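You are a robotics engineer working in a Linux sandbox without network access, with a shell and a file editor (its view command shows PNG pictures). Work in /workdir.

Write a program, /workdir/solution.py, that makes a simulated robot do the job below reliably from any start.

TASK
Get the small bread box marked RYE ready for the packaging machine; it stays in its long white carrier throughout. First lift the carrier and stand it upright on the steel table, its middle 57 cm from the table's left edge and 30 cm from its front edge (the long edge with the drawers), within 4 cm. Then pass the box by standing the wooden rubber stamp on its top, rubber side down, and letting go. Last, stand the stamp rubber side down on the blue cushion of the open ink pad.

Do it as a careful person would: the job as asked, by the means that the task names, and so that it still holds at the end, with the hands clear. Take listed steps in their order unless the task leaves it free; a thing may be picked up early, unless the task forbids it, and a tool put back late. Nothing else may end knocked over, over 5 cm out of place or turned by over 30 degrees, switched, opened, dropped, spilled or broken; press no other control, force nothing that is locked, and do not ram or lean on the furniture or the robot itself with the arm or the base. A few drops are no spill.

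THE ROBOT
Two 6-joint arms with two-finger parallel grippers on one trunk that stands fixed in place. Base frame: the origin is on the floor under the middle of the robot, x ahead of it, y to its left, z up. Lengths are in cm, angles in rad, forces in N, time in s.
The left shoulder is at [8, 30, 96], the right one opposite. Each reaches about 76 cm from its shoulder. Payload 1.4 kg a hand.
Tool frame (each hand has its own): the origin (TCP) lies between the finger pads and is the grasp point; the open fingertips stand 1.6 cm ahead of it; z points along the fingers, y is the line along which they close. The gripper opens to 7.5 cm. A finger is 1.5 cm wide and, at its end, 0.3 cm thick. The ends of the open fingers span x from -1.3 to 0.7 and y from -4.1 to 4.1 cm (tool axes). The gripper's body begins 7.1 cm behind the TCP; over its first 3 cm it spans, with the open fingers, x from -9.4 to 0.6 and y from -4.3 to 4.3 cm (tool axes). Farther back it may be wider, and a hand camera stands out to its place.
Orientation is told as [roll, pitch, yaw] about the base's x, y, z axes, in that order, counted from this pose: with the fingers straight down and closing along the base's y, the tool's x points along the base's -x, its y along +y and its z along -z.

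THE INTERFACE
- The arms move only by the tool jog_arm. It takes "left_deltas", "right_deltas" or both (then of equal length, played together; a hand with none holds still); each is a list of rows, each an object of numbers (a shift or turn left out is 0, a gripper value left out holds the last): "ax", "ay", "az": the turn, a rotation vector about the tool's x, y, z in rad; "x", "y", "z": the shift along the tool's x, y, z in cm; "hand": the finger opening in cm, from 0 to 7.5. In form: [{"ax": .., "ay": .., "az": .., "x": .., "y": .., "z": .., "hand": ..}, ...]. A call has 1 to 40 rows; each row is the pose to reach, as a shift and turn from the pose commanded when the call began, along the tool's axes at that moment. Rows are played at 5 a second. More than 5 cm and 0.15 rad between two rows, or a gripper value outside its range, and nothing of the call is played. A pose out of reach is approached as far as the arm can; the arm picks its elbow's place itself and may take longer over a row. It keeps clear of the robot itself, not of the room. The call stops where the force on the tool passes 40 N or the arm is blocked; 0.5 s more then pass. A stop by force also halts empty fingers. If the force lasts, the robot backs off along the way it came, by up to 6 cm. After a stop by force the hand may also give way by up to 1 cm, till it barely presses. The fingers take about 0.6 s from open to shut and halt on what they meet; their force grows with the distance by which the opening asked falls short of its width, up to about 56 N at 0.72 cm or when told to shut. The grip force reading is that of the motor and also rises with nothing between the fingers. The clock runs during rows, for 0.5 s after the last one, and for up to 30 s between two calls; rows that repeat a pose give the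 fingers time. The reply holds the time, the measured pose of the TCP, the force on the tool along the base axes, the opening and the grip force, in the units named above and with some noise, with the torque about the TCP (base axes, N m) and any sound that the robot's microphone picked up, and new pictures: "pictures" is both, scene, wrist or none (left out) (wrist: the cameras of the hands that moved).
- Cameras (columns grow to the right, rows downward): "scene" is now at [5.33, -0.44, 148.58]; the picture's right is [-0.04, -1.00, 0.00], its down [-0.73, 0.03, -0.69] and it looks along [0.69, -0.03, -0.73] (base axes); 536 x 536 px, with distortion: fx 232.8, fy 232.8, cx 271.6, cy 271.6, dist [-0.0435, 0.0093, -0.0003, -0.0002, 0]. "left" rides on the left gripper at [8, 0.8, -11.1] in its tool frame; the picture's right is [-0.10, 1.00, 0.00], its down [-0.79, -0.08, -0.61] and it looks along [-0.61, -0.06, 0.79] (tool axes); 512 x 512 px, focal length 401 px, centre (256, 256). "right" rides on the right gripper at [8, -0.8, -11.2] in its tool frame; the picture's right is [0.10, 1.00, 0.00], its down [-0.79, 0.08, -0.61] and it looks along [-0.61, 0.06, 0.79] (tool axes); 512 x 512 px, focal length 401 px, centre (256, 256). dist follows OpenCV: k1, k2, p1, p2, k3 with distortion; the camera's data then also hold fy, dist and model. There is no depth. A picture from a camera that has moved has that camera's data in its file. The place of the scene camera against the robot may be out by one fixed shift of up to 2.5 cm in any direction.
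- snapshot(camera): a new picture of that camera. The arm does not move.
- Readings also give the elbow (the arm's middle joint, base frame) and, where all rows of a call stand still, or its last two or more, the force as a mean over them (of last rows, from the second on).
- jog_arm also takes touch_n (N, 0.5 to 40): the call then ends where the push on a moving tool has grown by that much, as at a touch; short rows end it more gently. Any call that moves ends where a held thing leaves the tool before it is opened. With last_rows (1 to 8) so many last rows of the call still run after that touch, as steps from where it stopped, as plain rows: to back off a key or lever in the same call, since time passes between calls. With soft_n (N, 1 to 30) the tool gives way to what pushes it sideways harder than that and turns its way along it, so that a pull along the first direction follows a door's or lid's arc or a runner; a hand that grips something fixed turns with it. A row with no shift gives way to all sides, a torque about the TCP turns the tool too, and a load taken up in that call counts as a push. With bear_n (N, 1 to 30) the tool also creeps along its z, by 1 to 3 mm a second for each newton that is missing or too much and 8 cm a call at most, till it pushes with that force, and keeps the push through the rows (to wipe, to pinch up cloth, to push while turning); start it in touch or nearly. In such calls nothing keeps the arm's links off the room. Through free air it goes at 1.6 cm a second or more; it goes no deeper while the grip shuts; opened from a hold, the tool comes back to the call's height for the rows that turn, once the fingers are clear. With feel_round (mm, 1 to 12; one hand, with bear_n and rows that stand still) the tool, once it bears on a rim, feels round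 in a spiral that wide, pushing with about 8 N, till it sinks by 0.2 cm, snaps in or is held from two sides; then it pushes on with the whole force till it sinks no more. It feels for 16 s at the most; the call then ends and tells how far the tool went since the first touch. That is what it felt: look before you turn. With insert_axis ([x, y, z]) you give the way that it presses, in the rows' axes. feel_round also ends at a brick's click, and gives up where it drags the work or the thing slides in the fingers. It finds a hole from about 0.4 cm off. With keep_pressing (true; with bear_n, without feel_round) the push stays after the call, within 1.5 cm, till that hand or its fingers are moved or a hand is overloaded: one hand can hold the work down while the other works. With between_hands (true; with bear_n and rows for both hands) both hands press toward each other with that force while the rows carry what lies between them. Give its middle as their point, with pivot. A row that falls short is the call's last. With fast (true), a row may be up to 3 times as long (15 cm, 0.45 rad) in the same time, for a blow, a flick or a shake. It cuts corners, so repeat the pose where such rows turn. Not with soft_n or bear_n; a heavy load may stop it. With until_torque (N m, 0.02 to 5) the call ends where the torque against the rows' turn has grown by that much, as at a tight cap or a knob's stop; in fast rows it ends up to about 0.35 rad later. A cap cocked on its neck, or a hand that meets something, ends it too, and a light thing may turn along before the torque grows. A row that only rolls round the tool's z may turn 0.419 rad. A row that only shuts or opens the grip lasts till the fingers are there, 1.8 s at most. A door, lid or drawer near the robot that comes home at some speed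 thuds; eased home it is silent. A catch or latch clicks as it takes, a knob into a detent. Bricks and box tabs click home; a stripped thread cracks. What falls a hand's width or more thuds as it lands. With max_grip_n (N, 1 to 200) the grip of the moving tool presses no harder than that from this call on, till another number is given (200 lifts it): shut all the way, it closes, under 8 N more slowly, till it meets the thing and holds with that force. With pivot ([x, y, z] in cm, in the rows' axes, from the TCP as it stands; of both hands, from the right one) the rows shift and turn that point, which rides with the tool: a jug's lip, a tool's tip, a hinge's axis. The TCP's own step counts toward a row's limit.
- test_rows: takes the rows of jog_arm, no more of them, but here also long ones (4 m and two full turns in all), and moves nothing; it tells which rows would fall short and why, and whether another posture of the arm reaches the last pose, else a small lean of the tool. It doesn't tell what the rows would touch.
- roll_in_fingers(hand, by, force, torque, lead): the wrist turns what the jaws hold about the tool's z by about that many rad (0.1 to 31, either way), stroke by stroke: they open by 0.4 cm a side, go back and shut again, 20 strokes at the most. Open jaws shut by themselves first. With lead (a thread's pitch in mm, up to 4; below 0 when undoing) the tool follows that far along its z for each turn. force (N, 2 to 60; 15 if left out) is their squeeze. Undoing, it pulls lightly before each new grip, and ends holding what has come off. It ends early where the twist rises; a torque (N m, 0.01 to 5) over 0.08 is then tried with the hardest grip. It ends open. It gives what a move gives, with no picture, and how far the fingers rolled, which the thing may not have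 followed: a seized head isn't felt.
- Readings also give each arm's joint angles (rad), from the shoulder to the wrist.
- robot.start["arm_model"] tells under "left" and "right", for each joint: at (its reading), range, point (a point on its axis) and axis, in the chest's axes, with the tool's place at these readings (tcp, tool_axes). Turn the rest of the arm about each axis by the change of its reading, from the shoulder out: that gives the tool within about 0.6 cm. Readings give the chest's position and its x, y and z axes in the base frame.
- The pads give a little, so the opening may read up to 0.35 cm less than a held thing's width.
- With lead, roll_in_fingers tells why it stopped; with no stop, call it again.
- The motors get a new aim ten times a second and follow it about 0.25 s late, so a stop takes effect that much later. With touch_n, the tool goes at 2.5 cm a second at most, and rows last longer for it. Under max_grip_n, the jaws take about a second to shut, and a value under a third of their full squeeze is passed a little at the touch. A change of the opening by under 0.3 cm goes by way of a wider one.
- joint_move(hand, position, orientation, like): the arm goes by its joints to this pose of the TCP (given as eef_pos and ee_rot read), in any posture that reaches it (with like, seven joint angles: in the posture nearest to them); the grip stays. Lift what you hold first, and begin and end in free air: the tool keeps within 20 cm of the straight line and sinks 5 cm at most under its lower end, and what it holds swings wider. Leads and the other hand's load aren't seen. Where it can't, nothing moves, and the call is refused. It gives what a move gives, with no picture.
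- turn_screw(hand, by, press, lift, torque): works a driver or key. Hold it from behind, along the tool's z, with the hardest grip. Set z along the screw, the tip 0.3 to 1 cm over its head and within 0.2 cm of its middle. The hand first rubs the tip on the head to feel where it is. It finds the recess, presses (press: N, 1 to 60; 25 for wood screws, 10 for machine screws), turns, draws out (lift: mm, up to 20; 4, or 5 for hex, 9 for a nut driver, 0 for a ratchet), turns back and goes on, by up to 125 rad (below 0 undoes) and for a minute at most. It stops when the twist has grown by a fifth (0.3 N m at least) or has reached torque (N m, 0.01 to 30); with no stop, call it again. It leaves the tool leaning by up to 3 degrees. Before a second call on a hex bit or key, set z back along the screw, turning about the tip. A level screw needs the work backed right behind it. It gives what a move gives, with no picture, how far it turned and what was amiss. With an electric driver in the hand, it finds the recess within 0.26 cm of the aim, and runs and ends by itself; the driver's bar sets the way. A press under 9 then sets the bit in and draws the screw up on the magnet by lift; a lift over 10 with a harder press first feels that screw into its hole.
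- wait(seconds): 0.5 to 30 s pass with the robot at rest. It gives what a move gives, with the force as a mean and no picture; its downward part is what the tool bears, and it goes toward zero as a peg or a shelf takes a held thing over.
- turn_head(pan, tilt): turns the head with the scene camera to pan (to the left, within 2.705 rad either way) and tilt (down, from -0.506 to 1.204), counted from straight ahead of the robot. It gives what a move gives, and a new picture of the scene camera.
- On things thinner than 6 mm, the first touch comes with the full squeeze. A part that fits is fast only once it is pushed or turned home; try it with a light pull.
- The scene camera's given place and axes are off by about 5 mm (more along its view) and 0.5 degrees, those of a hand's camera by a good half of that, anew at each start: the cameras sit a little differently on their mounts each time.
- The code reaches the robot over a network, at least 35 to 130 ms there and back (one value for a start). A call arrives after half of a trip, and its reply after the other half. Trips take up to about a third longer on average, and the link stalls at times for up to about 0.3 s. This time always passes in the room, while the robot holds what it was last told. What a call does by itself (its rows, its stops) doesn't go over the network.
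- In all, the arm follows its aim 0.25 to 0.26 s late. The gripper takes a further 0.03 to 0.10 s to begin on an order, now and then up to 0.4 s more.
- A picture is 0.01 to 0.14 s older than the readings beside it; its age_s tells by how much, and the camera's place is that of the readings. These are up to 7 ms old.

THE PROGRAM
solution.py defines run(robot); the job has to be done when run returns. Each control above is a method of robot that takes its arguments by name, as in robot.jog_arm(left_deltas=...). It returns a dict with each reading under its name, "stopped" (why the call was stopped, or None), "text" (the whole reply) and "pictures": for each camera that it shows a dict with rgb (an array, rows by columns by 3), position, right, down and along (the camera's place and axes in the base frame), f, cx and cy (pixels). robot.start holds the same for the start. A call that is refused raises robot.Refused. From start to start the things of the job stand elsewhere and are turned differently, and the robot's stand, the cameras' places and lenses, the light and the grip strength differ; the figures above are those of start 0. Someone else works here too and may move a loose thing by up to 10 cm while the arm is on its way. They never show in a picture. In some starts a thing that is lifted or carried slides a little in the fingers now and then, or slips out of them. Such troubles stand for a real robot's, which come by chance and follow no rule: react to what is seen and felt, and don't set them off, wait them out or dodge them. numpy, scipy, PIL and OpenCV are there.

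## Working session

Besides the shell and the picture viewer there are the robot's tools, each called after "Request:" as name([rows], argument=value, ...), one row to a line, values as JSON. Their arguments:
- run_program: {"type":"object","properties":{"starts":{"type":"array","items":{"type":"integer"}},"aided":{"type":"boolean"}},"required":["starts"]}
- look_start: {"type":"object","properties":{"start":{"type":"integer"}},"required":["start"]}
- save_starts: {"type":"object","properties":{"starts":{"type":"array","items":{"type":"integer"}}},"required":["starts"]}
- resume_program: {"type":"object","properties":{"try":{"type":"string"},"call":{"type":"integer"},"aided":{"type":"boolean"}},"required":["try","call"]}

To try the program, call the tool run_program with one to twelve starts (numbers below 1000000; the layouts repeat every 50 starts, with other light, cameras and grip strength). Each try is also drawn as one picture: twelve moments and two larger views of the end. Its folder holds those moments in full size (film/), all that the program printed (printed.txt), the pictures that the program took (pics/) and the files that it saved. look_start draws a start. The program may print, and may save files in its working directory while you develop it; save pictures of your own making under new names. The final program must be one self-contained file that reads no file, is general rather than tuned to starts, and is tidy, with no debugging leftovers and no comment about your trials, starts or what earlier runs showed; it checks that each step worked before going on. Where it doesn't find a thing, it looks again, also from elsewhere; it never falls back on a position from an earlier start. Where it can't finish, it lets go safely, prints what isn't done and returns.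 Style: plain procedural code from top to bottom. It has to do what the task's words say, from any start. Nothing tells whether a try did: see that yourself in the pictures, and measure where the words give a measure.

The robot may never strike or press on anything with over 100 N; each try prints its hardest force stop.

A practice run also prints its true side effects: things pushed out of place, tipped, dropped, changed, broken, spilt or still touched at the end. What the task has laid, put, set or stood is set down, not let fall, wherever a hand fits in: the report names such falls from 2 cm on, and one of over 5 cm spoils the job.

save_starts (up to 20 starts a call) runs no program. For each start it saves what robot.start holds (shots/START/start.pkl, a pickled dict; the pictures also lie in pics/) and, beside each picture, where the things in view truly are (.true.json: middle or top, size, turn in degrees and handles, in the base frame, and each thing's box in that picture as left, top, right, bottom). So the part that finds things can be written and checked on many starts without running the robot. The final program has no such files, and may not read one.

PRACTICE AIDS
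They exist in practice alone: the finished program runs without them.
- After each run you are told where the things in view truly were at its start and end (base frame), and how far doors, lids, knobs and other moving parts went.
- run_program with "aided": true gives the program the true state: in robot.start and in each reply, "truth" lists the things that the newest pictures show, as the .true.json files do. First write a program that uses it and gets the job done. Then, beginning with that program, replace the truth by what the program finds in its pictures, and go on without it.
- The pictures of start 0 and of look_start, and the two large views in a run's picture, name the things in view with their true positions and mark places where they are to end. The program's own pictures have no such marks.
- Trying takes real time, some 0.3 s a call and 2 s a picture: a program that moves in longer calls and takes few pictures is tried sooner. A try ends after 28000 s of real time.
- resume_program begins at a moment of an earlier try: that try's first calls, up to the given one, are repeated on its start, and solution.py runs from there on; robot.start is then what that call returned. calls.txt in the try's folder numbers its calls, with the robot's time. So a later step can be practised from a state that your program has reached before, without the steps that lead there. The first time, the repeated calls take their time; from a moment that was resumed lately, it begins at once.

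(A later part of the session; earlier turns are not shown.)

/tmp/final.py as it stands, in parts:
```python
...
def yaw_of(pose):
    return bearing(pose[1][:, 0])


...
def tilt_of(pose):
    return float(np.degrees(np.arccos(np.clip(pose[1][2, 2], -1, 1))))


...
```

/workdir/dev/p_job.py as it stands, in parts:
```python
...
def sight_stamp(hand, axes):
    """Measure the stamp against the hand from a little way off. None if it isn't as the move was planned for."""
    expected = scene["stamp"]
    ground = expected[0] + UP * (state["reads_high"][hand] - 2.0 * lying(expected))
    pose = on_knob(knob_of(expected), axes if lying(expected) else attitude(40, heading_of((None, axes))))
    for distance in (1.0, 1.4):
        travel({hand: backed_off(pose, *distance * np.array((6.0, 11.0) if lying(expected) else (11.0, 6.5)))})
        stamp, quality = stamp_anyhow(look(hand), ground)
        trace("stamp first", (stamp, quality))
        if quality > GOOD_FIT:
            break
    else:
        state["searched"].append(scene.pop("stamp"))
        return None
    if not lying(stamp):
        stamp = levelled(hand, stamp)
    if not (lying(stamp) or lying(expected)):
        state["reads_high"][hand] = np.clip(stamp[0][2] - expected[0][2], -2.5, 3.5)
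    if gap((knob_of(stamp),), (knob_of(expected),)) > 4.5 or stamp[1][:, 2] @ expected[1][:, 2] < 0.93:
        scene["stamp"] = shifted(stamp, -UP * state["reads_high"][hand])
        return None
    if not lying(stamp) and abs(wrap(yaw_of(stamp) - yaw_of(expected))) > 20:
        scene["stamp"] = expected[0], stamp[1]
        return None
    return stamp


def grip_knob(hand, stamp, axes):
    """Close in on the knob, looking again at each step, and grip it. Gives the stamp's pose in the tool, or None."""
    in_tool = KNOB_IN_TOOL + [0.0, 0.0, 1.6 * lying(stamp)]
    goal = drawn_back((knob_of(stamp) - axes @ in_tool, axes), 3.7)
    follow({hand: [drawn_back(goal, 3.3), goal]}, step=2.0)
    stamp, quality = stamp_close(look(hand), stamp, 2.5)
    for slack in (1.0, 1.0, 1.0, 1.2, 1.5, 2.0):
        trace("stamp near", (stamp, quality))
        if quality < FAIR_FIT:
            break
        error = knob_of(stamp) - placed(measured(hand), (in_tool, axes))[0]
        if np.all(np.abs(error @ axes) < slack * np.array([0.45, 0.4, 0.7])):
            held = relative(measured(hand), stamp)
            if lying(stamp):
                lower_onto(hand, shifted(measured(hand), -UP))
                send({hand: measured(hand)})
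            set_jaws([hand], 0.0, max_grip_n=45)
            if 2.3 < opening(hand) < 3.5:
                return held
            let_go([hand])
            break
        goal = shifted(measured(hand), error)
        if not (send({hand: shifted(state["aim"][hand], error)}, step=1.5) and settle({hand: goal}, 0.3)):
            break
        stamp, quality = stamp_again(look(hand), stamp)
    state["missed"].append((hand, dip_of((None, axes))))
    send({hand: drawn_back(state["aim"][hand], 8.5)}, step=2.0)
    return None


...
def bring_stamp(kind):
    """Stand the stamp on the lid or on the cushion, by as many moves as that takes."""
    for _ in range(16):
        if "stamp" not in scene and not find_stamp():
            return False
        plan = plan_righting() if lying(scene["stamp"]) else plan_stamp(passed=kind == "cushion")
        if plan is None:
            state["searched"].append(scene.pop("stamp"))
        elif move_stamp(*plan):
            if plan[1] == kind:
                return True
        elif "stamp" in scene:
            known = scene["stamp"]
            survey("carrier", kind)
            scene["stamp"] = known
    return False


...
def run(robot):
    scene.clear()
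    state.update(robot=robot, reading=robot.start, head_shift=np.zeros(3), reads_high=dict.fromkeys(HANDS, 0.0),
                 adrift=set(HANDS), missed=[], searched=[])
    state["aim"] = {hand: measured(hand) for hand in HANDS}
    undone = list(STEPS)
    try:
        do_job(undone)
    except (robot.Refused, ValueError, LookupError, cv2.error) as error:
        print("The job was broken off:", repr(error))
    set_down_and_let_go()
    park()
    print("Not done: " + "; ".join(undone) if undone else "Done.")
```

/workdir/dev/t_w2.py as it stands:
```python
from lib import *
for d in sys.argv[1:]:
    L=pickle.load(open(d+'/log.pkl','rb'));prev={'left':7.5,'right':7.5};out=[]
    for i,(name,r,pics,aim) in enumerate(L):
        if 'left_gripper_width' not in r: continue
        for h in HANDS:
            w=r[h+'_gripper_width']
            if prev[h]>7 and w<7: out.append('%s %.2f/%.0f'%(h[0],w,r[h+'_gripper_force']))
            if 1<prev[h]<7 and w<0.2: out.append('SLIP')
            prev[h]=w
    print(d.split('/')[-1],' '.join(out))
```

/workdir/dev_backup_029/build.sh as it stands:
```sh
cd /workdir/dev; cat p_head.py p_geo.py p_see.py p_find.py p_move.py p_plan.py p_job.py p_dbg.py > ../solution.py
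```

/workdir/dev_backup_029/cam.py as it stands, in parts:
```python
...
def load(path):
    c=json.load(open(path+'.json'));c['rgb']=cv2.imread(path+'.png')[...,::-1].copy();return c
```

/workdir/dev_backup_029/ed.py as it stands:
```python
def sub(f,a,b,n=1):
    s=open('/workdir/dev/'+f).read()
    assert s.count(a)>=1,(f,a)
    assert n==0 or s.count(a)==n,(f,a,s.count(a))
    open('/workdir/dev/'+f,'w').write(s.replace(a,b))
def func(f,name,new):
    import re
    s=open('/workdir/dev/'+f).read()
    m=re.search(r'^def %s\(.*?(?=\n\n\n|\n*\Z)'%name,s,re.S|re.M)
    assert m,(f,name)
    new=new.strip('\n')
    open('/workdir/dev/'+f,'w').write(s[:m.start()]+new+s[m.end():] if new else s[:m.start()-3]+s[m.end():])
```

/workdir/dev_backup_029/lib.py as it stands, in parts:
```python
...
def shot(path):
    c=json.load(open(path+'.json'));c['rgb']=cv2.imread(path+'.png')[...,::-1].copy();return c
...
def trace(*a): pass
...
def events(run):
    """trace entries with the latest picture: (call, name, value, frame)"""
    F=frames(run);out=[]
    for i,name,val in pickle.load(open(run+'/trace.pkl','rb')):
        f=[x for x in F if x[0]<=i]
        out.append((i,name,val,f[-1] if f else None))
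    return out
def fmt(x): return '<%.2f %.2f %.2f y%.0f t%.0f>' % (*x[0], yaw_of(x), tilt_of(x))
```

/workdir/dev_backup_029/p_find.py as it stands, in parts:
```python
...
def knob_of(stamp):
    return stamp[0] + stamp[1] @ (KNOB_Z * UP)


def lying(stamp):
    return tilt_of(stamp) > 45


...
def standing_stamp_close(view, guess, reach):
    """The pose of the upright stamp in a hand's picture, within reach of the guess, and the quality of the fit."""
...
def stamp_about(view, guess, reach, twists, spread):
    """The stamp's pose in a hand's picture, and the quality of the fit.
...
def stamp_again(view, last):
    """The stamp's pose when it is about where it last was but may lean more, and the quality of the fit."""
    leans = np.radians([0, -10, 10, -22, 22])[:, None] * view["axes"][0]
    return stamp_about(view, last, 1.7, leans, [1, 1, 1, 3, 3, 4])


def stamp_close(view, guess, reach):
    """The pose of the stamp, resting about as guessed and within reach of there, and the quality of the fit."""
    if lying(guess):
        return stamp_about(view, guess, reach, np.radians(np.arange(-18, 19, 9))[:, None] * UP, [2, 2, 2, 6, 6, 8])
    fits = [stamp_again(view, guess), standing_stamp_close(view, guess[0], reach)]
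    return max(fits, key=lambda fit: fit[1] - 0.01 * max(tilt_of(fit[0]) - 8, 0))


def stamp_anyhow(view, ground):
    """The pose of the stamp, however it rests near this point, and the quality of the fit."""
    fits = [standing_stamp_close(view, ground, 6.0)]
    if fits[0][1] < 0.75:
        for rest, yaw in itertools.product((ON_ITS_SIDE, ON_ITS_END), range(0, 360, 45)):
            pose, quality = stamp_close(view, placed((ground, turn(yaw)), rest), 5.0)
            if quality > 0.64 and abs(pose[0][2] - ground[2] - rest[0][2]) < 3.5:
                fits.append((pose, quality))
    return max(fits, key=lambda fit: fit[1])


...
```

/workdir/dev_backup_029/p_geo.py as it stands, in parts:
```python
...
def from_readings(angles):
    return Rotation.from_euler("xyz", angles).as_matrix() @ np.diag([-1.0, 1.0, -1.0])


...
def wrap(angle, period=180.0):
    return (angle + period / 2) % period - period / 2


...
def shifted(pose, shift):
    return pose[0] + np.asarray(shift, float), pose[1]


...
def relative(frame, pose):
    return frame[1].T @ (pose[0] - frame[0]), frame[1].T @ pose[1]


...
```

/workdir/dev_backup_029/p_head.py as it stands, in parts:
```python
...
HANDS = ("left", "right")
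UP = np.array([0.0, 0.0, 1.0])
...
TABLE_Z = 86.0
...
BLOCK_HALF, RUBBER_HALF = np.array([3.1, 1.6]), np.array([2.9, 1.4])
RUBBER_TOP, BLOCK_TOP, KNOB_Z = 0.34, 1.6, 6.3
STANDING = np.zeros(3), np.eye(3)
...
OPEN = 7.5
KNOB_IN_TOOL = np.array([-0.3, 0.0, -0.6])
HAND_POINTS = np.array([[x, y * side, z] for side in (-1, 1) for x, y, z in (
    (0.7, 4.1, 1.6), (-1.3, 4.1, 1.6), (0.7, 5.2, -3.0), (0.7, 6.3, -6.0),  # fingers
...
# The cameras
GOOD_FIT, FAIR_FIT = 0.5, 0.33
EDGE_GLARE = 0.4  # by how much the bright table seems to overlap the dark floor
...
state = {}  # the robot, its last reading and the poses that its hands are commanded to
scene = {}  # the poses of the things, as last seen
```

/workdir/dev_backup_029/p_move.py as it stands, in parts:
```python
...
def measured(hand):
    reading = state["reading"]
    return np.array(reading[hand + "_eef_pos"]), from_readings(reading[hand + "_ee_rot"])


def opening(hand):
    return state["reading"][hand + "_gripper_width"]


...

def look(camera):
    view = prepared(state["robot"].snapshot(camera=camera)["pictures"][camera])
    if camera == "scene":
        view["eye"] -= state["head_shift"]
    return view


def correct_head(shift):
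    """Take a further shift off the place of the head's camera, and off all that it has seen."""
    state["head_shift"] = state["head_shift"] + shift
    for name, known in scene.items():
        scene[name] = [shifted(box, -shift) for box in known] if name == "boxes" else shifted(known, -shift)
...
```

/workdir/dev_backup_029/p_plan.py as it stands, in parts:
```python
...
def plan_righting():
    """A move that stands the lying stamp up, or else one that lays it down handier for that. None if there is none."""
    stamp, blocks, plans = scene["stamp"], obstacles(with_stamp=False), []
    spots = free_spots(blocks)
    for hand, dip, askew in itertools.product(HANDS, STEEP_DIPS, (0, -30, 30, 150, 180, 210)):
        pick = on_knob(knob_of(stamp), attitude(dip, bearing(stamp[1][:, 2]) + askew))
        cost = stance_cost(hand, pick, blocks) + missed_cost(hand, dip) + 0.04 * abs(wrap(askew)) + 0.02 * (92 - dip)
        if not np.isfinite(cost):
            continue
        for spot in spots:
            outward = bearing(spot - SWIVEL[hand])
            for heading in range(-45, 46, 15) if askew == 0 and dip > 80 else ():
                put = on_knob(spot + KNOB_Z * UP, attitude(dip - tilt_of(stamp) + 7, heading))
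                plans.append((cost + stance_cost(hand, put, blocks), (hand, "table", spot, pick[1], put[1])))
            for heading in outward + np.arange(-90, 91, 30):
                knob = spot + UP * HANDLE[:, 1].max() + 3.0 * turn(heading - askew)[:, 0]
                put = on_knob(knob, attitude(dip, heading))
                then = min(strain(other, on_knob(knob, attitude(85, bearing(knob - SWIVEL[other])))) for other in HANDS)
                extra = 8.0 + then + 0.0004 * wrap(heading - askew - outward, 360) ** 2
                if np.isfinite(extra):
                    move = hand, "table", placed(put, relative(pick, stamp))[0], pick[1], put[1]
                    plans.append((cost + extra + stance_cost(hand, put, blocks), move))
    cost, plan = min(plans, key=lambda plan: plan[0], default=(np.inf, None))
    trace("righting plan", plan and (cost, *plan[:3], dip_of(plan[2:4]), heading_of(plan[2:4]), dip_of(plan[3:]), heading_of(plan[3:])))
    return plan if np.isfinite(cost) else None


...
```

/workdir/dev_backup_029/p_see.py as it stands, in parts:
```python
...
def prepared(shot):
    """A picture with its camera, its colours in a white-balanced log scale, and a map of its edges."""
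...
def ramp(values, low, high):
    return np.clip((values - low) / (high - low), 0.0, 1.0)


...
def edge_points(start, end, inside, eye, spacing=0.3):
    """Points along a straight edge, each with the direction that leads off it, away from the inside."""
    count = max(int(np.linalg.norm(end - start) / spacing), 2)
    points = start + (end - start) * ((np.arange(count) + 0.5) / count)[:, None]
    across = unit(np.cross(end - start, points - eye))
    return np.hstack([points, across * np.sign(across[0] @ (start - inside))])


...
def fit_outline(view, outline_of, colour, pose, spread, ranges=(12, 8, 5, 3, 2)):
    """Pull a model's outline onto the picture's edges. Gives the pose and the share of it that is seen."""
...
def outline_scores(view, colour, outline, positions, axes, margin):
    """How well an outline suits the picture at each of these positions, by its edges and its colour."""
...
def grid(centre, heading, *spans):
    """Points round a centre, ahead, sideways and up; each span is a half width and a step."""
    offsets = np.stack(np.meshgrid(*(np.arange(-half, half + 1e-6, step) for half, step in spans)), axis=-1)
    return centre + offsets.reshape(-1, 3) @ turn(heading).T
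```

View /workdir/dev/m.png

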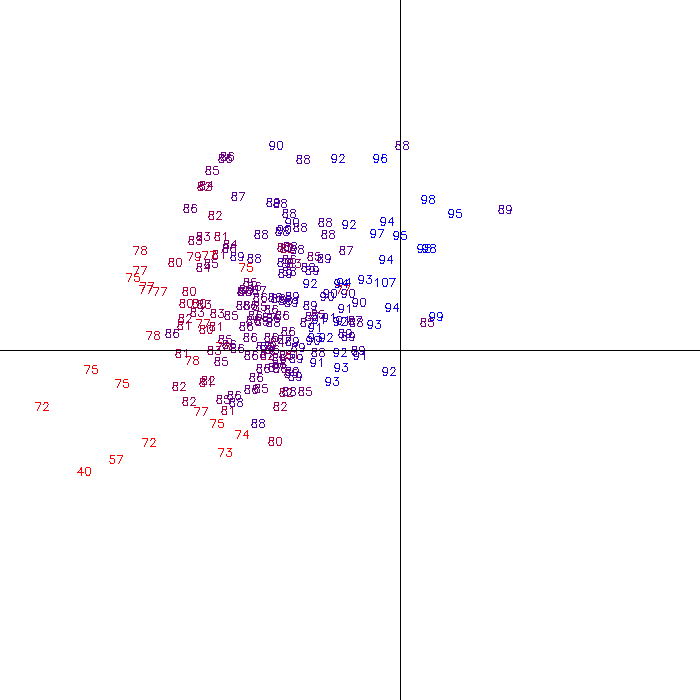

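```bash
cd /workdir/dev; python3 - <<'E'
from ed import *
sub('p_head.py','''KNOB_IN_TOOL = np.array([-0.3, 0.0, -0.6])
''','''KNOB_IN_TOOL = np.array([-0.4, 0.0, -0.6])
FINGER_EDGE = np.array([[0.86, 5.58, -4.34], [0.78, 4.43, -1.37], [0.71, 3.92, 1.71], [0.36, 3.75, 1.54],
                        [-0.63, 3.75, 1.43], [-3.18, 3.75, -2.04]])  # of an open finger, as its camera sees it
''')
s=open('p_find.py').read()
s='''

# ---------------------------------------------------------------- the fingers

def fingers_outline(eye):
    return np.vstack([edge_points(start, end, edge.mean(axis=0), eye)
                      for edge in (FINGER_EDGE, FINGER_EDGE * [1, -1, 1]) for start, end in zip(edge, edge[1:])])


def camera_error(view, tool):
    """By how much a hand's camera misplaces the open fingers, in the tool's frame, and the quality of the fit."""
    dark = ramp(-view["lightness"], -np.log(130.0), -np.log(70.0))
    places = tool[0] + grid(np.zeros(3), 0, (1.0, 0.1), (1.0, 0.1), (1.8, 0.3)) @ view["axes"]
    scores = outline_scores(view, dark, fingers_outline(relative(tool, (view["eye"], UP))[0]), places, tool[1], 3)
    pose, quality = fit_outline(view, fingers_outline, dark, (places[scores.argmax()], tool[1]),
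                                [1, 1, 1, 0.2, 0.2, 0.2], (4, 3, 2))
    return relative(tool, pose)[0], quality
'''+s
open('p_find.py','w').write(s)
E
cat > t_fin4.py <<'E'
from lib import *
data=pickle.load(open('/tmp/fing.pkl','rb'));SH=pickle.load(open('/tmp/shifts.pkl','rb'));out=[];t0=time.time()
for d in data[int(sys.argv[1])::2]:
    h=d['h']
    for n,(i,p,r) in enumerate(d['paths'][:5]):
        tool=np.array(r[h+'_eef_pos']),from_readings(r[h+'_ee_rot']);e,q=camera_error(prepared(shot(p)),tool)
        out.append((n,q,*(e-SH[d['run'],h])))
        if np.linalg.norm(out[-1][2:])>.25: print(d['run'][-12:],h,n,round(q,2),np.round(out[-1][2:],2))
out=np.array(out);print((time.time()-t0)/len(out))
for n in range(5):
    o=out[out[:,0]==n];print(n,len(o),'q',np.percentile(o[:,1],[0,10,50,90]).round(2),'mean',o[:,2:].mean(0).round(2),'sd',o[:,2:].std(0).round(3),'max',abs(o[:,2:]).max(0).round(2))
E
python3 t_fin4.py 0 > /tmp/a.txt & python3 t_fin4.py 1 > /tmp/b.txt; wait; cat /tmp/a.txt /tmp/b.txt
```

```text
0.17561349171359522
0 66 q [0.83 0.84 0.87 0.91] mean [ 0.01  0.   -0.06] sd [0.011 0.005 0.043] max [0.04 0.01 0.17]
1 66 q [0.76 0.79 0.82 0.85] mean [-0.01 -0.01 -0.07] sd [0.029 0.035 0.036] max [0.07 0.15 0.13]
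2 56 q [0.77 0.8  0.84 0.87] mean [-0.01 -0.   -0.04] sd [0.044 0.037 0.044] max [0.12 0.12 0.13]
3 54 q [0.77 0.8  0.84 0.86] mean [-0.01 -0.   -0.04] sd [0.036 0.036 0.042] max [0.11 0.13 0.15]
4 52 q [0.76 0.81 0.84 0.87] mean [-0.02  0.   -0.04] sd [0.042 0.03  0.05 ] max [0.2  0.09 0.15]
/021_start70 right 1 0.84 [-0.22  0.11 -0.06]
0.18043433102694426
0 66 q [0.75 0.8  0.85 0.91] mean [ 0.02 -0.   -0.04] sd [0.013 0.006 0.043] max [0.05 0.02 0.13]
1 66 q [0.78 0.81 0.84 0.86] mean [ 0.01  0.01 -0.07] sd [0.043 0.033 0.039] max [0.22 0.11 0.16]
2 66 q [0.75 0.79 0.83 0.86] mean [-0.01  0.   -0.03] sd [0.029 0.037 0.05 ] max [0.07 0.17 0.14]
3 66 q [0.79 0.82 0.86 0.88] mean [-0.    0.   -0.04] sd [0.034 0.036 0.048] max [0.09 0.15 0.13]
4 66 q [0.79 0.81 0.85 0.89] mean [-0.01 -0.   -0.03] sd [0.043 0.036 0.052] max [0.13 0.12 0.16]
```

```bash
cd /workdir/dev; cat > t_near.py <<'E'
from lib import *
rows=[]
for d in sorted(glob.glob('/workdir/runs/0[23]*')):
    n=int(d.split('/')[-1][:3])
    if n<21 or n==31 or not os.path.exists(d+'/trace.pkl'): continue
    first=None
    for i,name,val in pickle.load(open(d+'/trace.pkl','rb')):
        if name=='stamp first': first=val;k=0
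        if name=='stamp near':
            rows.append((d[-12:],i,k,val[1],np.linalg.norm(knob_of(val[0])-knob_of(first[0])),lying(first[0]),first[1]));k+=1
for k0 in (0,1):
    s=[r for r in rows if (r[2]>0)==k0];print(k0,len(s),'q',np.percentile([r[3] for r in s],[0,1,5,50]).round(2),'drift',np.percentile([r[4] for r in s],[50,95,99,100]).round(2))
for r in rows:
    if r[3]<.56 or r[4]>2.8: print(r[:3],'q %.2f drift %.1f'%r[3:5],r[5],round(r[6],2))
E
python3 t_near.py
```

```text
0 242 q [0.36 0.49 0.75 0.84] drift [ 0.65  1.27  6.29 12.21]
1 307 q [0.33 0.35 0.47 0.8 ] drift [ 0.81  4.11 13.99 17.36]
('025_start101', 73, 1) q 0.55 drift 1.1 False 0.81
('/025_start79', 108, 1) q 0.46 drift 1.1 False 0.79
('026_start102', 57, 0) q 0.49 drift 4.6 False 0.88
('026_start103', 56, 0) q 0.49 drift 7.5 False 0.88
('026_start103', 58, 1) q 0.40 drift 7.2 False 0.88
('026_start103', 63, 2) q 0.44 drift 5.5 False 0.88
('026_start103', 68, 3) q 0.57 drift 3.3 False 0.88
('026_start106', 66, 0) q 0.59 drift 8.5 False 0.91
('026_start106', 68, 1) q 0.44 drift 7.8 False 0.91
('026_start106', 72, 2) q 0.50 drift 5.4 False 0.91
('026_start106', 75, 3) q 0.46 drift 3.9 False 0.91
('026_start106', 77, 4) q 0.42 drift 4.2 False 0.91
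('026_start106', 79, 5) q 0.44 drift 4.4 False 0.91
('026_start108', 53, 0) q 0.36 drift 12.2 False 0.81
('026_start108', 55, 1) q 0.37 drift 13.0 False 0.81
('026_start108', 58, 2) q 0.35 drift 14.1 False 0.81
('026_start108', 60, 3) q 0.34 drift 15.8 False 0.81
('026_start108', 62, 4) q 0.34 drift 17.1 False 0.81
('026_start108', 64, 5) q 0.33 drift 17.4 False 0.81
('027_start151', 108, 1) q 0.56 drift 1.7 False 0.85
('027_start151', 112, 2) q 0.51 drift 1.6 False 0.85
('030_start279', 76, 1) q 0.41 drift 1.2 False 0.73
('/032_start34', 89, 0) q 0.39 drift 2.9 True 0.85
('/032_start34', 92, 1) q 0.39 drift 4.9 True 0.85
('/032_start34', 94, 2) q 0.47 drift 6.9 True 0.85
('/032_start34', 99, 3) q 0.46 drift 8.2 True 0.85
('/032_start34', 104, 4) q 0.53 drift 8.1 True 0.85
('/032_start34', 109, 5) q 0.48 drift 8.1 True 0.85
```

```bash
cd /workdir/dev; python3 - <<'E'
from ed import *
sub('p_head.py','GOOD_FIT, FAIR_FIT = 0.5, 0.33','SURE_FIT, GOOD_FIT, FAIR_FIT = 0.62, 0.5, 0.33')
sub('p_move.py','''def look(camera):
    view = prepared(state["robot"].snapshot(camera=camera)["pictures"][camera])
    if camera == "scene":
        view["eye"] -= state["head_shift"]
    return view
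''','''def look(camera):
    """A new picture, with the camera's place put right. A hand's camera is gauged by the open fingers."""
    view, errors = prepared(state["robot"].snapshot(camera=camera)["pictures"][camera]), state["camera_errors"]
    if camera in HANDS and camera not in errors and opening(camera) > OPEN - 0.1:
        error, quality = camera_error(view, measured(camera))
        trace("camera error", (camera, error, quality))
        if quality > SURE_FIT:
            errors[camera] = error
    view["eye"] -= measured(camera)[1] @ errors.get(camera, np.zeros(3)) if camera in HANDS else state["head_shift"]
    return view
''')
sub('p_job.py','''                 adrift=set(HANDS), missed=[], searched=[])''','''                 camera_errors={}, adrift=set(HANDS), missed=[], searched=[])''')
sub('p_job.py','''    stamp, quality = stamp_close(look(hand), stamp, 2.5)
    for slack in (1.0, 1.0, 1.0, 1.2, 1.5, 2.0):
        trace("stamp near", (stamp, quality))
        if quality < FAIR_FIT:
            break
''','''    stamp, quality = stamp_close(look(hand), stamp, 2.5)
    knob, sure = knob_of(stamp), quality > SURE_FIT
    for slack in (1.0, 1.0, 1.0, 1.2, 1.5, 2.0):
        trace("stamp near", (stamp, quality))
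        if not sure or quality < FAIR_FIT or np.linalg.norm(knob_of(stamp) - knob) > 2.5:
            break
''')
sub('p_job.py','if 2.3 < opening(hand) < 3.5:','if (2.3 if lying(stamp) else 2.6) < opening(hand) < 3.5:')
sub('p_job.py','''        scene["stamp"] = shifted(stamp, -UP * state["reads_high"][hand])
''','''        too_high = knob_of(stamp)[2] - KNOB_RADIUS - TABLE_Z
        scene["stamp"] = shifted(stamp, -UP * (too_high if lying(stamp) and too_high < 4 else state["reads_high"][hand]))
''')
sub('p_head.py','RUBBER_TOP, BLOCK_TOP, KNOB_Z = 0.34, 1.6, 6.3','RUBBER_TOP, BLOCK_TOP, KNOB_Z, KNOB_RADIUS = 0.34, 1.6, 6.3, 1.59')
sub('p_plan.py','HANDLE[:, 1].max()','KNOB_RADIUS')
sub('p_job.py','for _ in range(16):','for _ in range(32):')
E
cat > t_yaw2.py <<'E'
from lib import *
import re
n=0;E=[]
for d in sorted(glob.glob('/workdir/runs/0[23]*')):
    if int(d.split('/')[-1][:3])<21 or not os.path.exists(d+'/log.txt'): continue
    ty=None;dip=None
    for l in open(d+'/log.txt'):
        m=re.match(r'\s+= rubber stamp .* y(\S+) t(\S+)',l)
        if m: ty=float(m[1]) if m[1]!='None' and m[2]!='None' and float(m[2])<30 else None
        m=re.match(r'#(\d+) \w .* dip (\S+)',l)
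        if m: dip=float(m[2]);call=m[1]
        m=re.match(r'>> stamp (held|near|first|put) \(<.* y(\S+) t(\S+)>, (\S+)\)',l)
        if m and ty is not None and float(m[4])>.6 and float(m[3])<30:
            e=wrap(float(m[2])-ty);E.append((m[1],dip,e))
            if abs(e)>12 and m[1] in('near','held'): print(d[-12:],call,m[1],dip,e,m[4])
for k in ('first','near','held','put'):
    e=np.array([x[2] for x in E if x[0]==k]);print(k,len(e),np.percentile(abs(e),[50,90,99]))
E
python3 t_yaw2.py | tail -40
```

```text
025_start119 47 near 14.0 25.0 0.84
025_start119 49 near 13.0 23.0 0.76
025_start119 52 held 16.0 26.0 0.74
025_start119 54 held 15.0 31.0 0.71
028_start129 73 near 18.0 15.0 0.85
028_start129 75 near 18.0 17.0 0.77
028_start129 80 near 19.0 15.0 0.80
028_start129 83 held 19.0 14.0 0.73
028_start129 85 held 18.0 13.0 0.75
029_start219 47 near 13.0 -25.0 0.86
029_start219 49 near 13.0 -26.0 0.79
029_start219 52 held 16.0 -25.0 0.74
029_start219 54 held 14.0 -20.0 0.70
/032_start34 203 near 14.0 24.0 0.83
/032_start34 206 near 14.0 29.0 0.77
/032_start34 209 held 15.0 29.0 0.76
first 251 [1. 3. 5.]
near 508 [ 1.    4.   22.58]
held 451 [ 2.  4. 17.]
put 219 [1.   3.   6.82]
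```

```bash
cd /workdir/dev; cat > t_yaw3.py <<'E'
from lib import *
for run,call in (('025_start119',47),('028_start129',73),('029_start219',47),('032_start34',203)):
    ev=events('/workdir/runs/'+run);k=[j for j,e in enumerate(ev) if e[0]==call+1 and e[1]=='stamp near'][0]
    guess=ev[k-1][2][0];v=prepared(shot(ev[k][3][2]))
    print(run,fmt(guess),[(fmt(p),round(q,2)) for p,q in (stamp_again(v,guess),standing_stamp_close(v,guess[0],2.5))])
E
python3 t_yaw3.py
```

```text
025_start119 <50.49 16.49 86.84 y123 t1> [('<50.68 16.27 87.02 y119 t2>', 0.76), ('<50.21 15.94 86.84 y147 t3>', 0.84)]
028_start129 <69.79 -6.78 96.39 y8 t6> [('<69.31 -6.13 96.45 y4 t3>', 0.86), ('<69.21 -6.17 96.46 y5 t4>', 0.86)]
029_start219 <50.76 16.20 86.89 y122 t1> [('<50.88 16.16 87.03 y119 t1>', 0.82), ('<50.38 15.77 86.84 y150 t2>', 0.87)]
032_start34 <50.24 -10.91 87.32 y69 t3> [('<49.49 -11.44 87.89 y70 t6>', 0.83), ('<49.08 -11.36 87.85 y93 t1>', 0.83)]
```

```bash
cd /workdir/dev; python3 - <<'E'
from ed import *
sub('p_find.py','''    return max(fits, key=lambda fit: fit[1] - 0.01 * max(tilt_of(fit[0]) - 8, 0))
''','''    turned = [abs(wrap(yaw_of(pose) - yaw_of(guess))) > 12 for pose, _ in fits]  # from low down, two yaws look alike
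    merits = [quality - 0.01 * max(tilt_of(pose) - 8, 0) for pose, quality in fits]
    return fits[np.argmax(np.array(merits) - 0.13 * np.array(turned))]
''')
E
python3 - <<'E'
import re
s=open('/workdir/dev/p_find.py').read()
a=s.index('def stamp_close');b=s.index('def stamp_anyhow')
s=s[:a]+'''def stamp_close(view, guess, reach):
    """The pose of the stamp, resting about as guessed and within reach of there, and the quality of the fit."""
    def merit(fit):
        turned = abs(wrap(yaw_of(fit[0]) - yaw_of(guess))) > 12  # from low down, two yaws look alike
        return fit[1] - 0.01 * max(tilt_of(fit[0]) - 8, 0) - 0.13 * turned

    if lying(guess):
        return stamp_about(view, guess, reach, np.radians(np.arange(-18, 19, 9))[:, None] * UP, [2, 2, 2, 6, 6, 8])
    return max(stamp_again(view, guess), standing_stamp_close(view, guess[0], reach), key=merit)


'''+s[b:]
open('/workdir/dev/p_find.py','w').write(s)
E
python3 final.py /tmp/f.py; bash build.sh; sed -n '/^def sight_stamp/,/^def holding_stamp/p' p_job.py
```

```text
long 1288 121
1516 lines
def sight_stamp(hand, axes):
    """Measure the stamp against the hand from a little way off. None if it isn't as the move was planned for."""
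    expected = scene["stamp"]
    ground = expected[0] + UP * (state["reads_high"][hand] - 2.0 * lying(expected))
    pose = on_knob(knob_of(expected), axes if lying(expected) else attitude(40, heading_of((None, axes))))
    for distance in (1.0, 1.4):
        travel({hand: backed_off(pose, *distance * np.array((6.0, 11.0) if lying(expected) else (11.0, 6.5)))})
        stamp, quality = stamp_anyhow(look(hand), ground)
        trace("stamp first", (stamp, quality))
        if quality > GOOD_FIT:
            break
    else:
        state["searched"].append(scene.pop("stamp"))
        return None
    if not lying(stamp):
        stamp = levelled(hand, stamp)
    if not (lying(stamp) or lying(expected)):
        state["reads_high"][hand] = np.clip(stamp[0][2] - expected[0][2], -2.5, 3.5)
    if gap((knob_of(stamp),), (knob_of(expected),)) > 4.5 or stamp[1][:, 2] @ expected[1][:, 2] < 0.93:
        too_high = knob_of(stamp)[2] - KNOB_RADIUS - TABLE_Z
        scene["stamp"] = shifted(stamp, -UP * (too_high if lying(stamp) and too_high < 4 else state["reads_high"][hand]))
        return None
    if not lying(stamp) and abs(wrap(yaw_of(stamp) - yaw_of(expected))) > 20:
        scene["stamp"] = expected[0], stamp[1]
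        return None
    return stamp


def grip_knob(hand, stamp, axes):
    """Close in on the knob, looking again at each step, and grip it. Gives the stamp's pose in the tool, or None."""
    in_tool = KNOB_IN_TOOL + [0.0, 0.0, 1.6 * lying(stamp)]
    goal = drawn_back((knob_of(stamp) - axes @ in_tool, axes), 3.7)
    follow({hand: [drawn_back(goal, 3.3), goal]}, step=2.0)
    stamp, quality = stamp_close(look(hand), stamp, 2.5)
    knob, sure = knob_of(stamp), quality > SURE_FIT
    for slack in (1.0, 1.0, 1.0, 1.2, 1.5, 2.0):
        trace("stamp near", (stamp, quality))
        if not sure or quality < FAIR_FIT or np.linalg.norm(knob_of(stamp) - knob) > 2.5:
            break
        error = knob_of(stamp) - placed(measured(hand), (in_tool, axes))[0]
        if np.all(np.abs(error @ axes) < slack * np.array([0.45, 0.4, 0.7])):
            held = relative(measured(hand), stamp)
            if lying(stamp):
                lower_onto(hand, shifted(measured(hand), -UP))
                send({hand: measured(hand)})
            set_jaws([hand], 0.0, max_grip_n=45)
            if (2.3 if lying(stamp) else 2.6) < opening(hand) < 3.5:
                return held
            let_go([hand])
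            break
        goal = shifted(measured(hand), error)
        if not (send({hand: shifted(state["aim"][hand], error)}, step=1.5) and settle({hand: goal}, 0.3)):
            break
        stamp, quality = stamp_again(look(hand), stamp)
    state["missed"].append((hand, dip_of((None, axes))))
    send({hand: drawn_back(state["aim"][hand], 8.5)}, step=2.0)
    return None


def holding_stamp(hand):
```

```bash
cd /workdir/dev; python3 - <<'E'
from ed import *
sub('p_job.py','''        too_high = knob_of(stamp)[2] - KNOB_RADIUS - TABLE_Z
        scene["stamp"] = shifted(stamp, -UP * (too_high if lying(stamp) and too_high < 4 else state["reads_high"][hand]))
''','''        hovers = knob_of(stamp)[2] - KNOB_RADIUS - TABLE_Z
        scene["stamp"] = shifted(stamp, -UP * (hovers if lying(stamp) and hovers < 4 else state["reads_high"][hand]))
''')
E
python3 final.py /tmp/f.py; bash build.sh; cat x4.py; cat exp.sh; cat brief2.sh; cat sum.py | head -60
```

```text
1516 lines

DONE = set(); _sit = stamp_in_tool
def stamp_in_tool(hand, held):
    held = _sit(hand, held)
    where = 'lid' if gap(measured(hand), scene['lid']) < 7 else 'cushion' if gap(measured(hand), scene['cushion']) < 5 else None
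    if where:
        key = where, sum(1 for x in TRACE if x[1] == 'stamp put' and x[2][0][0][2] > 93) > 0
        if key not in DONE:
            DONE.add(key); trace('FAKE drop', key)
            set_jaws([hand], 7.0); send({hand: shifted(state['aim'][hand], 3.5 * UP)}, step=1.5); set_jaws([hand], 0.0)
    return held
cd /workdir/dev; cat p_head.py p_geo.py p_see.py p_find.py p_move.py p_plan.py p_job.py p_dbg.py $1 > ../solution.py
grep -v '^#\|white bread\|bread block\|walled\|stamp near\|stamp held\|target now\|carry\|lid close' $1/log.txt | sed -n "/${2:-FAKE}/,\$p" | sed 's/{carrier.*cushion/{cushion/;s/boxes: ([^)]*)//' | cut -c1-150 | awk '/= rubber/{r=$0; next} {if(r!=""){print r; r=""}; print}'
"""one line per run: judged by truth"""
from lib import *
import re
for d in sys.argv[1:]:
    if not os.path.exists(d+'/log.pkl'): print(d,'no log');continue
    L=pickle.load(open(d+'/log.pkl','rb'));TR=pickle.load(open(d+'/trace.pkl','rb'));txt=open(d+'/log.txt').read()
    n=lambda name:sum(1 for x in TR if x[1]==name)
    flags=[l.strip()[5:75] for l in txt.split('\n') if 'TEXT' in l]
    slid=max([max(v[1].values()) for i,nm,v in TR if nm=='carry'] or [0])
    print(os.path.basename(d),'carries',n('carry plan'),'slid %.1f'%slid,'plans',n('stamp plan'),'right',n('righting plan'),'moves',n('lowered'),'surveys',n('survey'),'t %.0f'%[x[1]['clock'] for x in L if 'clock' in x[1]][-1],flags,'CRASH' if 'Traceback' in txt else '')
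```

Request:
run_program(starts=[34,71,62,201,253,219], aided=true)

```text
start 34: the program ran to its end; ended at 343 s after 194 calls; force stops 0; side effects: none; picture: runs/033_start34/film.png
truly, at the start (base frame, cm): walled loaf carrier middle [54.5, -1.6, 92.9], turned 0.0 degrees; buffer table top [80.0, -19.0, 86.0], turned -90.0 degrees; rubber stamp middle [50.3, 22.6, 89.9], turned -179.0 degrees; small rye bread box middle [55.0, -1.5, 92.0], turned -90.0 degrees; ink pad top [65.6, 31.4, 87.4], turned -165.0 degrees; ink pad middle [66.6, 27.9, 86.8], turned -165.0 degrees; tool drawer middle [57.5, 16.0, 74.3], slid to 0.0 (shut 0.0, open 36.0); supply drawer middle [57.5, -54.0, 74.3], slid to 0.0 (shut 0.0, open 36.0); bread block middle [80.0, -40.0, 91.9]; small white bread box middle [82.0, 39.5, 91.5], turned -92.0 degrees
truly, at the end (base frame, cm): walled loaf carrier middle [71.0, -5.4, 92.9], turned 1.0 degrees; buffer table top [80.0, -19.0, 86.0], turned -90.0 degrees; rubber stamp middle [64.1, 31.3, 91.3], turned -167.0 degrees; small rye bread box middle [71.6, -5.3, 92.0], turned -89.0 degrees; ink pad top [65.6, 31.4, 87.4], turned -165.0 degrees
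truly, parts that move: tool drawer slides from 0 (shut) to 360 (open) mm: 0 at the start, 0 to 0 on the way, 0 at the end; supply drawer slides from 0 (shut) to 360 (open) mm: 0 at the start, 0 to 0 on the way, 0 at the end; feed pusher slides from 0 (shut) to 1280 (open) mm: 0 at the start, 0 to 0 on the way, 0 at the end
Done.

start 71: the program ran to its end; ended at 257 s after 157 calls; force stops 0; side effects: none; picture: runs/033_start71/film.png
truly, at the start (base frame, cm): walled loaf carrier middle [41.7, -10.1, 92.9], turned 0.0 degrees; buffer table top [75.0, -24.0, 86.0], turned -90.0 degrees; rubber stamp middle [40.0, 23.4, 89.9], turned -44.0 degrees; small rye bread box middle [42.2, -10.0, 92.0], turned -90.0 degrees; ink pad top [63.7, 16.5, 87.4], turned 86.0 degrees; ink pad middle [60.1, 16.7, 86.8], turned 86.0 degrees; small white bread box middle [69.2, 31.0, 91.5], turned -92.0 degrees; tool drawer middle [52.5, 11.0, 74.3], slid to 0.0 (shut 0.0, open 36.0); supply drawer middle [52.5, -59.0, 74.3], slid to 0.0 (shut 0.0, open 36.0); bread block middle [75.0, -45.0, 91.9]; writing pad middle [75.0, -65.0, 86.4], turned -94.0 degrees
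truly, at the end (base frame, cm): walled loaf carrier middle [65.6, -10.8, 92.9], turned 0.0 degrees; buffer table top [75.0, -24.0, 86.0], turned -90.0 degrees; rubber stamp middle [62.9, 17.4, 91.3], turned -93.0 degrees; small rye bread box middle [66.1, -10.6, 92.0], turned -90.0 degrees; ink pad top [63.7, 16.5, 87.4], turned 86.0 degrees; supply drawer middle [52.5, -59.0, 74.3], slid to 0.0 (shut 0.0, open 36.0)
truly, parts that move: tool drawer slides from 0 (shut) to 360 (open) mm: 0 at the start, 0 to 0 on the way, 0 at the end; supply drawer slides from 0 (shut) to 360 (open) mm: 0 at the start, 0 to 0 on the way, 0 at the end; feed pusher slides from 0 (shut) to 1280 (open) mm: 0 at the start, 0 to 0 on the way, 0 at the end
Done.

start 62: the program ran to its end; ended at 224 s after 139 calls; force stops 0; side effects: none; picture: runs/033_start62/film.png
truly, at the start (base frame, cm): walled loaf carrier middle [49.5, 0.7, 92.9], turned 0.0 degrees; buffer table top [75.0, -24.0, 86.0], turned -90.0 degrees; rubber stamp middle [47.4, 37.5, 89.9], turned -170.0 degrees; small rye bread box middle [50.0, 0.8, 92.0], turned -90.0 degrees; ink pad top [58.8, 26.9, 87.4], turned -3.0 degrees; ink pad middle [59.0, 30.5, 86.8], turned -3.0 degrees; tool drawer middle [52.5, 11.0, 74.3], slid to 0.0 (shut 0.0, open 36.0); supply drawer middle [52.5, -59.0, 74.3], slid to 0.0 (shut 0.0, open 36.0); bread block middle [75.0, -45.0, 91.9]; small white bread box middle [77.0, 41.8, 91.5], turned -92.0 degrees
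truly, at the end (base frame, cm): walled loaf carrier middle [65.8, -9.6, 92.9], turned 0.0 degrees; buffer table top [75.0, -24.0, 86.0], turned -90.0 degrees; rubber stamp middle [58.3, 27.3, 91.3], turned 176.0 degrees; small rye bread box middle [66.3, -9.5, 92.0], turned -90.0 degrees; ink pad top [58.8, 26.9, 87.4], turned -3.0 degrees; supply drawer middle [52.5, -59.0, 74.3], slid to 0.0 (shut 0.0, open 36.0)
truly, parts that move: tool drawer slides from 0 (shut) to 360 (open) mm: 0 at the start, 0 to 0 on the way, 0 at the end; supply drawer slides from 0 (shut) to 360 (open) mm: 0 at the start, 0 to 0 on the way, 0 at the end; feed pusher slides from 0 (shut) to 1280 (open) mm: 0 at the start, 0 to 0 on the way, 0 at the end
Done.

start 201: the program ran to its end; ended at 224 s after 113 calls; force stops 0; side effects: none; picture: runs/033_start201/film.png
truly, at the start (base frame, cm): walled loaf carrier middle [58.2, -15.1, 92.9], turned 0.0 degrees; buffer table top [90.0, -29.0, 86.0], turned -90.0 degrees; rubber stamp middle [55.0, 20.2, 89.9], turned -166.0 degrees; small rye bread box middle [58.7, -15.0, 92.0], turned -90.0 degrees; ink pad top [72.4, 24.5, 87.4], turned 176.0 degrees; ink pad middle [72.2, 20.9, 86.8], turned 176.0 degrees; tool drawer middle [67.5, 6.0, 74.3], slid to 0.0 (shut 0.0, open 36.0)
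truly, at the end (base frame, cm): walled loaf carrier middle [78.5, -14.3, 92.9], turned 8.0 degrees; buffer table top [90.0, -29.0, 86.0], turned -90.0 degrees; rubber stamp middle [71.4, 24.5, 91.3], turned 175.0 degrees; small rye bread box middle [78.9, -14.1, 92.0], turned -82.0 degrees; ink pad top [72.4, 24.5, 87.4], turned 176.0 degrees
truly, parts that move: tool drawer slides from 0 (shut) to 360 (open) mm: 0 at the start, 0 to 0 on the way, 0 at the end; supply drawer slides from 0 (shut) to 360 (open) mm: 0 at the start, 0 to 0 on the way, 0 at the end; feed pusher slides from 0 (shut) to 1280 (open) mm: 0 at the start, 0 to 0 on the way, 0 at the end
Done.

start 253: the program ran to its end; ended at 192 s after 115 calls; force stops 0; side effects: none; picture: runs/033_start253/film.png
truly, at the start (base frame, cm): walled loaf carrier middle [44.6, -10.1, 92.9], turned 0.0 degrees; buffer table top [75.0, -24.0, 86.0], turned -90.0 degrees; rubber stamp middle [40.4, 27.9, 89.9], turned 102.0 degrees; small rye bread box middle [45.1, -10.0, 92.0], turned -90.0 degrees; ink pad top [60.2, 29.2, 87.4], turned 96.0 degrees; supply drawer middle [52.5, -59.0, 74.3], slid to 0.0 (shut 0.0, open 36.0); ink pad middle [56.6, 28.8, 86.8], turned 96.0 degrees; tool drawer middle [52.5, 11.0, 74.3], slid to 0.0 (shut 0.0, open 36.0); bread block middle [75.0, -45.0, 91.9]; small white bread box middle [72.1, 31.0, 91.5], turned -92.0 degrees; writing pad middle [75.0, -65.0, 86.4], turned -94.0 degrees
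truly, at the end (base frame, cm): walled loaf carrier middle [66.0, -9.4, 92.9], turned 0.0 degrees; buffer table top [75.0, -24.0, 86.0], turned -90.0 degrees; rubber stamp middle [59.7, 29.5, 91.3], turned 95.0 degrees; small rye bread box middle [66.5, -9.2, 92.0], turned -90.0 degrees; ink pad top [60.2, 29.2, 87.4], turned 96.0 degrees; ink pad middle [56.6, 28.8, 86.8], turned 96.0 degrees; supply drawer middle [52.5, -59.0, 74.3], slid to 0.0 (shut 0.0, open 36.0)
truly, parts that move: supply drawer slides from 0 (shut) to 360 (open) mm: 0 at the start, 0 to 0 on the way, 0 at the end; tool drawer slides from 0 (shut) to 360 (open) mm: 0 at the start, 0 to 0 on the way, 0 at the end; feed pusher slides from 0 (shut) to 1280 (open) mm: 0 at the start, 0 to 0 on the way, 0 at the end
Done.

start 219: the program ran to its end; ended at 205 s after 117 calls; force stops 0; side effects: none; picture: runs/033_start219/film.png
truly, at the start (base frame, cm): walled loaf carrier middle [51.9, -20.1, 92.9], turned 0.0 degrees; buffer table top [85.0, -34.0, 86.0], turned -90.0 degrees; rubber stamp middle [50.4, 15.5, 89.9], turned -56.0 degrees; small rye bread box middle [52.4, -20.0, 92.0], turned -90.0 degrees; ink pad top [59.8, 11.0, 87.4], turned -90.0 degrees; ink pad middle [63.4, 11.0, 86.8], turned -90.0 degrees; tool drawer middle [62.5, 1.0, 74.3], slid to 0.0 (shut 0.0, open 36.0); small white bread box middle [79.4, 21.0, 91.5], turned -92.0 degrees
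truly, at the end (base frame, cm): walled loaf carrier middle [74.6, -18.1, 92.9], turned 5.0 degrees; buffer table top [85.0, -34.0, 86.0], turned -90.0 degrees; rubber stamp middle [58.6, 10.8, 91.3], turned -88.0 degrees; small rye bread box middle [75.1, -18.0, 92.0], turned -85.0 degrees; ink pad top [59.8, 11.0, 87.4], turned -90.0 degrees
truly, parts that move: tool drawer slides from 0 (shut) to 360 (open) mm: 0 at the start, 0 to 0 on the way, 0 at the end; supply drawer slides from 0 (shut) to 360 (open) mm: 0 at the start, 0 to 0 on the way, 0 at the end; feed pusher slides from 0 (shut) to 1280 (open) mm: 0 at the start, 0 to 0 on the way, 0 at the end
Done.
```

```bash
cd /workdir/dev; python3 sum.py ../runs/033_*; python3 t_w2.py ../runs/033_*; grep -h "camera error" ../runs/033_*/log.txt; bash brief2.sh ../runs/033_start34 'stamp plan' | head -90
```

```text
033_start201 carries 1 slid 0.6 plans 3 right 0 moves 3 surveys 5 t 224 [] 
033_start219 carries 1 slid 0.0 plans 3 right 0 moves 3 surveys 4 t 205 [] 
033_start253 carries 1 slid 0.0 plans 3 right 0 moves 3 surveys 4 t 192 [] 
033_start34 carries 3 slid 3.6 plans 5 right 0 moves 4 surveys 7 t 343 ['stopped in row 1 (left hand): the held thing left the tool; the comman', 'stopped in row 1 (left hand): the held thing left the tool; the comman'] 
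033_start62 carries 1 slid 0.5 plans 4 right 0 moves 4 surveys 4 t 224 [] 
033_start71 carries 3 slid 3.6 plans 3 right 0 moves 3 surveys 6 t 256 ['stopped in row 2 (right hand): the held thing left the tool; the comma'] 
033_start201 l 0.79/56 r 0.79/56 r 2.84/42 r 2.80/44 l 2.82/42
033_start219 l 0.78/50 r 0.78/50 r 2.83/50 r 2.88/50 l 2.88/50
033_start253 l 0.78/59 r 0.78/59 r 2.89/41 r 2.89/42 l 2.89/41
033_start34 l 0.78/60 r 0.78/60 l 0.79/60 r 0.78/60 l 0.78/60 r 0.78/60 l 2.88/41 r 2.87/42 r 2.87/42 l 2.79/42
033_start62 l 0.79/51 r 0.79/51 l 2.79/45 r 2.82/45 r 2.85/46 l 2.83/46
033_start71 l 0.78/50 r 0.78/50 l 0.81/50 r 0.78/50 l 0.78/50 r 0.78/50 r 2.85/51 r 2.85/50 l 2.89/49
>> camera error (left, [-0.22, -0.08, -0.19], 0.82)
>> camera error (right, [0.01, -0.3, 0.18], 0.83)
>> camera error (left, [-0.11, 0.12, 0.36], 0.84)
>> camera error (right, [0.08, -0.0, -0.21], 0.85)
>> camera error (left, [0.33, -0.34, -0.02], 0.79)
>> camera error (right, [-0.05, 0.08, 0.11], 0.86)
>> camera error (left, [-0.2, -0.28, 0.01], 0.81)
>> camera error (right, [-0.83, 0.13, 0.77], 0.84)
>> camera error (left, [-0.08, -0.14, -0.34], 0.82)
>> camera error (right, [-0.19, 0.01, 0.08], 0.85)
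>> camera error (left, [-0.38, -0.35, 0.0], 0.83)
>> camera error (right, [-0.63, 0.22, -0.01], 0.81)
>> stamp plan (left, table, [46.97, -12.99, 86.0], 35, 0, -60, 25.00)
>> stamp first (<51.3 21.7 87.0 y-180 t4>, 0.83)
      = rubber stamp [47.0, -11.0, 89.9] y121.0 t2
>> lowered None
      = rubber stamp [47.0, -11.2, 89.9] y121.0 t0
>> stamp put (<47.1 -12.6 87.7 y122 t4>, 0.81)
>> stamp plan (right, lid, [70.41, -5.91, 97.5], 14, 20, 20, 20.89)
>> stamp first (<47.9 -10.7 87.2 y122 t2>, 0.88)
      = rubber stamp [70.4, -4.8, 101.4] y121.0 t1
>> lowered None
      = rubber stamp [70.6, -4.7, 101.4] y121.0 t0
>> stamp put (<71.4 -4.3 99.0 y121 t3>, 0.86)
>> survey {cushion: <66.1 31.4 87.4 y17 t0>, }
>> stamp plan (right, table, [46.97, -12.99, 86.0], 9, 10, 20, 13.71)
>> stamp first (<71.9 -4.2 98.9 y121 t3>, 0.86)
      = rubber stamp [47.3, -13.2, 90.0] y131.0 t1
>> lowered None
      = rubber stamp [47.3, -13.2, 89.9] y131.0 t0
>> stamp put (<48.1 -12.7 87.3 y131 t4>, 0.88)
>> stamp plan (left, cushion, [66.1, 31.43, 87.4], 35, -50, 10, 3.70)
>> cushion close <64.8 31.2 88.7 y16 t3>
>> stamp first (<47.3 -15.2 87.7 y130 t4>, 0.82)
>> survey {cushion: <66.1 31.4 87.4 y17 t0>, , stamp: <47.4 -13.2 86.0 y133 t0>}
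>> stamp plan (left, cushion, [66.11, 31.44, 87.4], 42, -50, 10, 5.67)
>> cushion close <64.7 31.1 88.8 y16 t3>
>> stamp first (<47.3 -15.2 87.7 y130 t4>, 0.82)
      = rubber stamp [64.1, 31.1, 91.5] y-166.0 t3
>> lowered None
      = rubber stamp [64.1, 31.3, 91.3] y-167.0 t0
>> stamp put (<66.9 31.3 87.9 y13 t2>, 0.79)
>> on cushion ([0.42, -0.05, -0.52], -2.70, -1.29, [-1.41, -1.31])
>> survey {carrier: <71.1 -5.6 86.0 y0 t0>, lid: <71.7 -5.4 97.5 y-0 t0>, }
```

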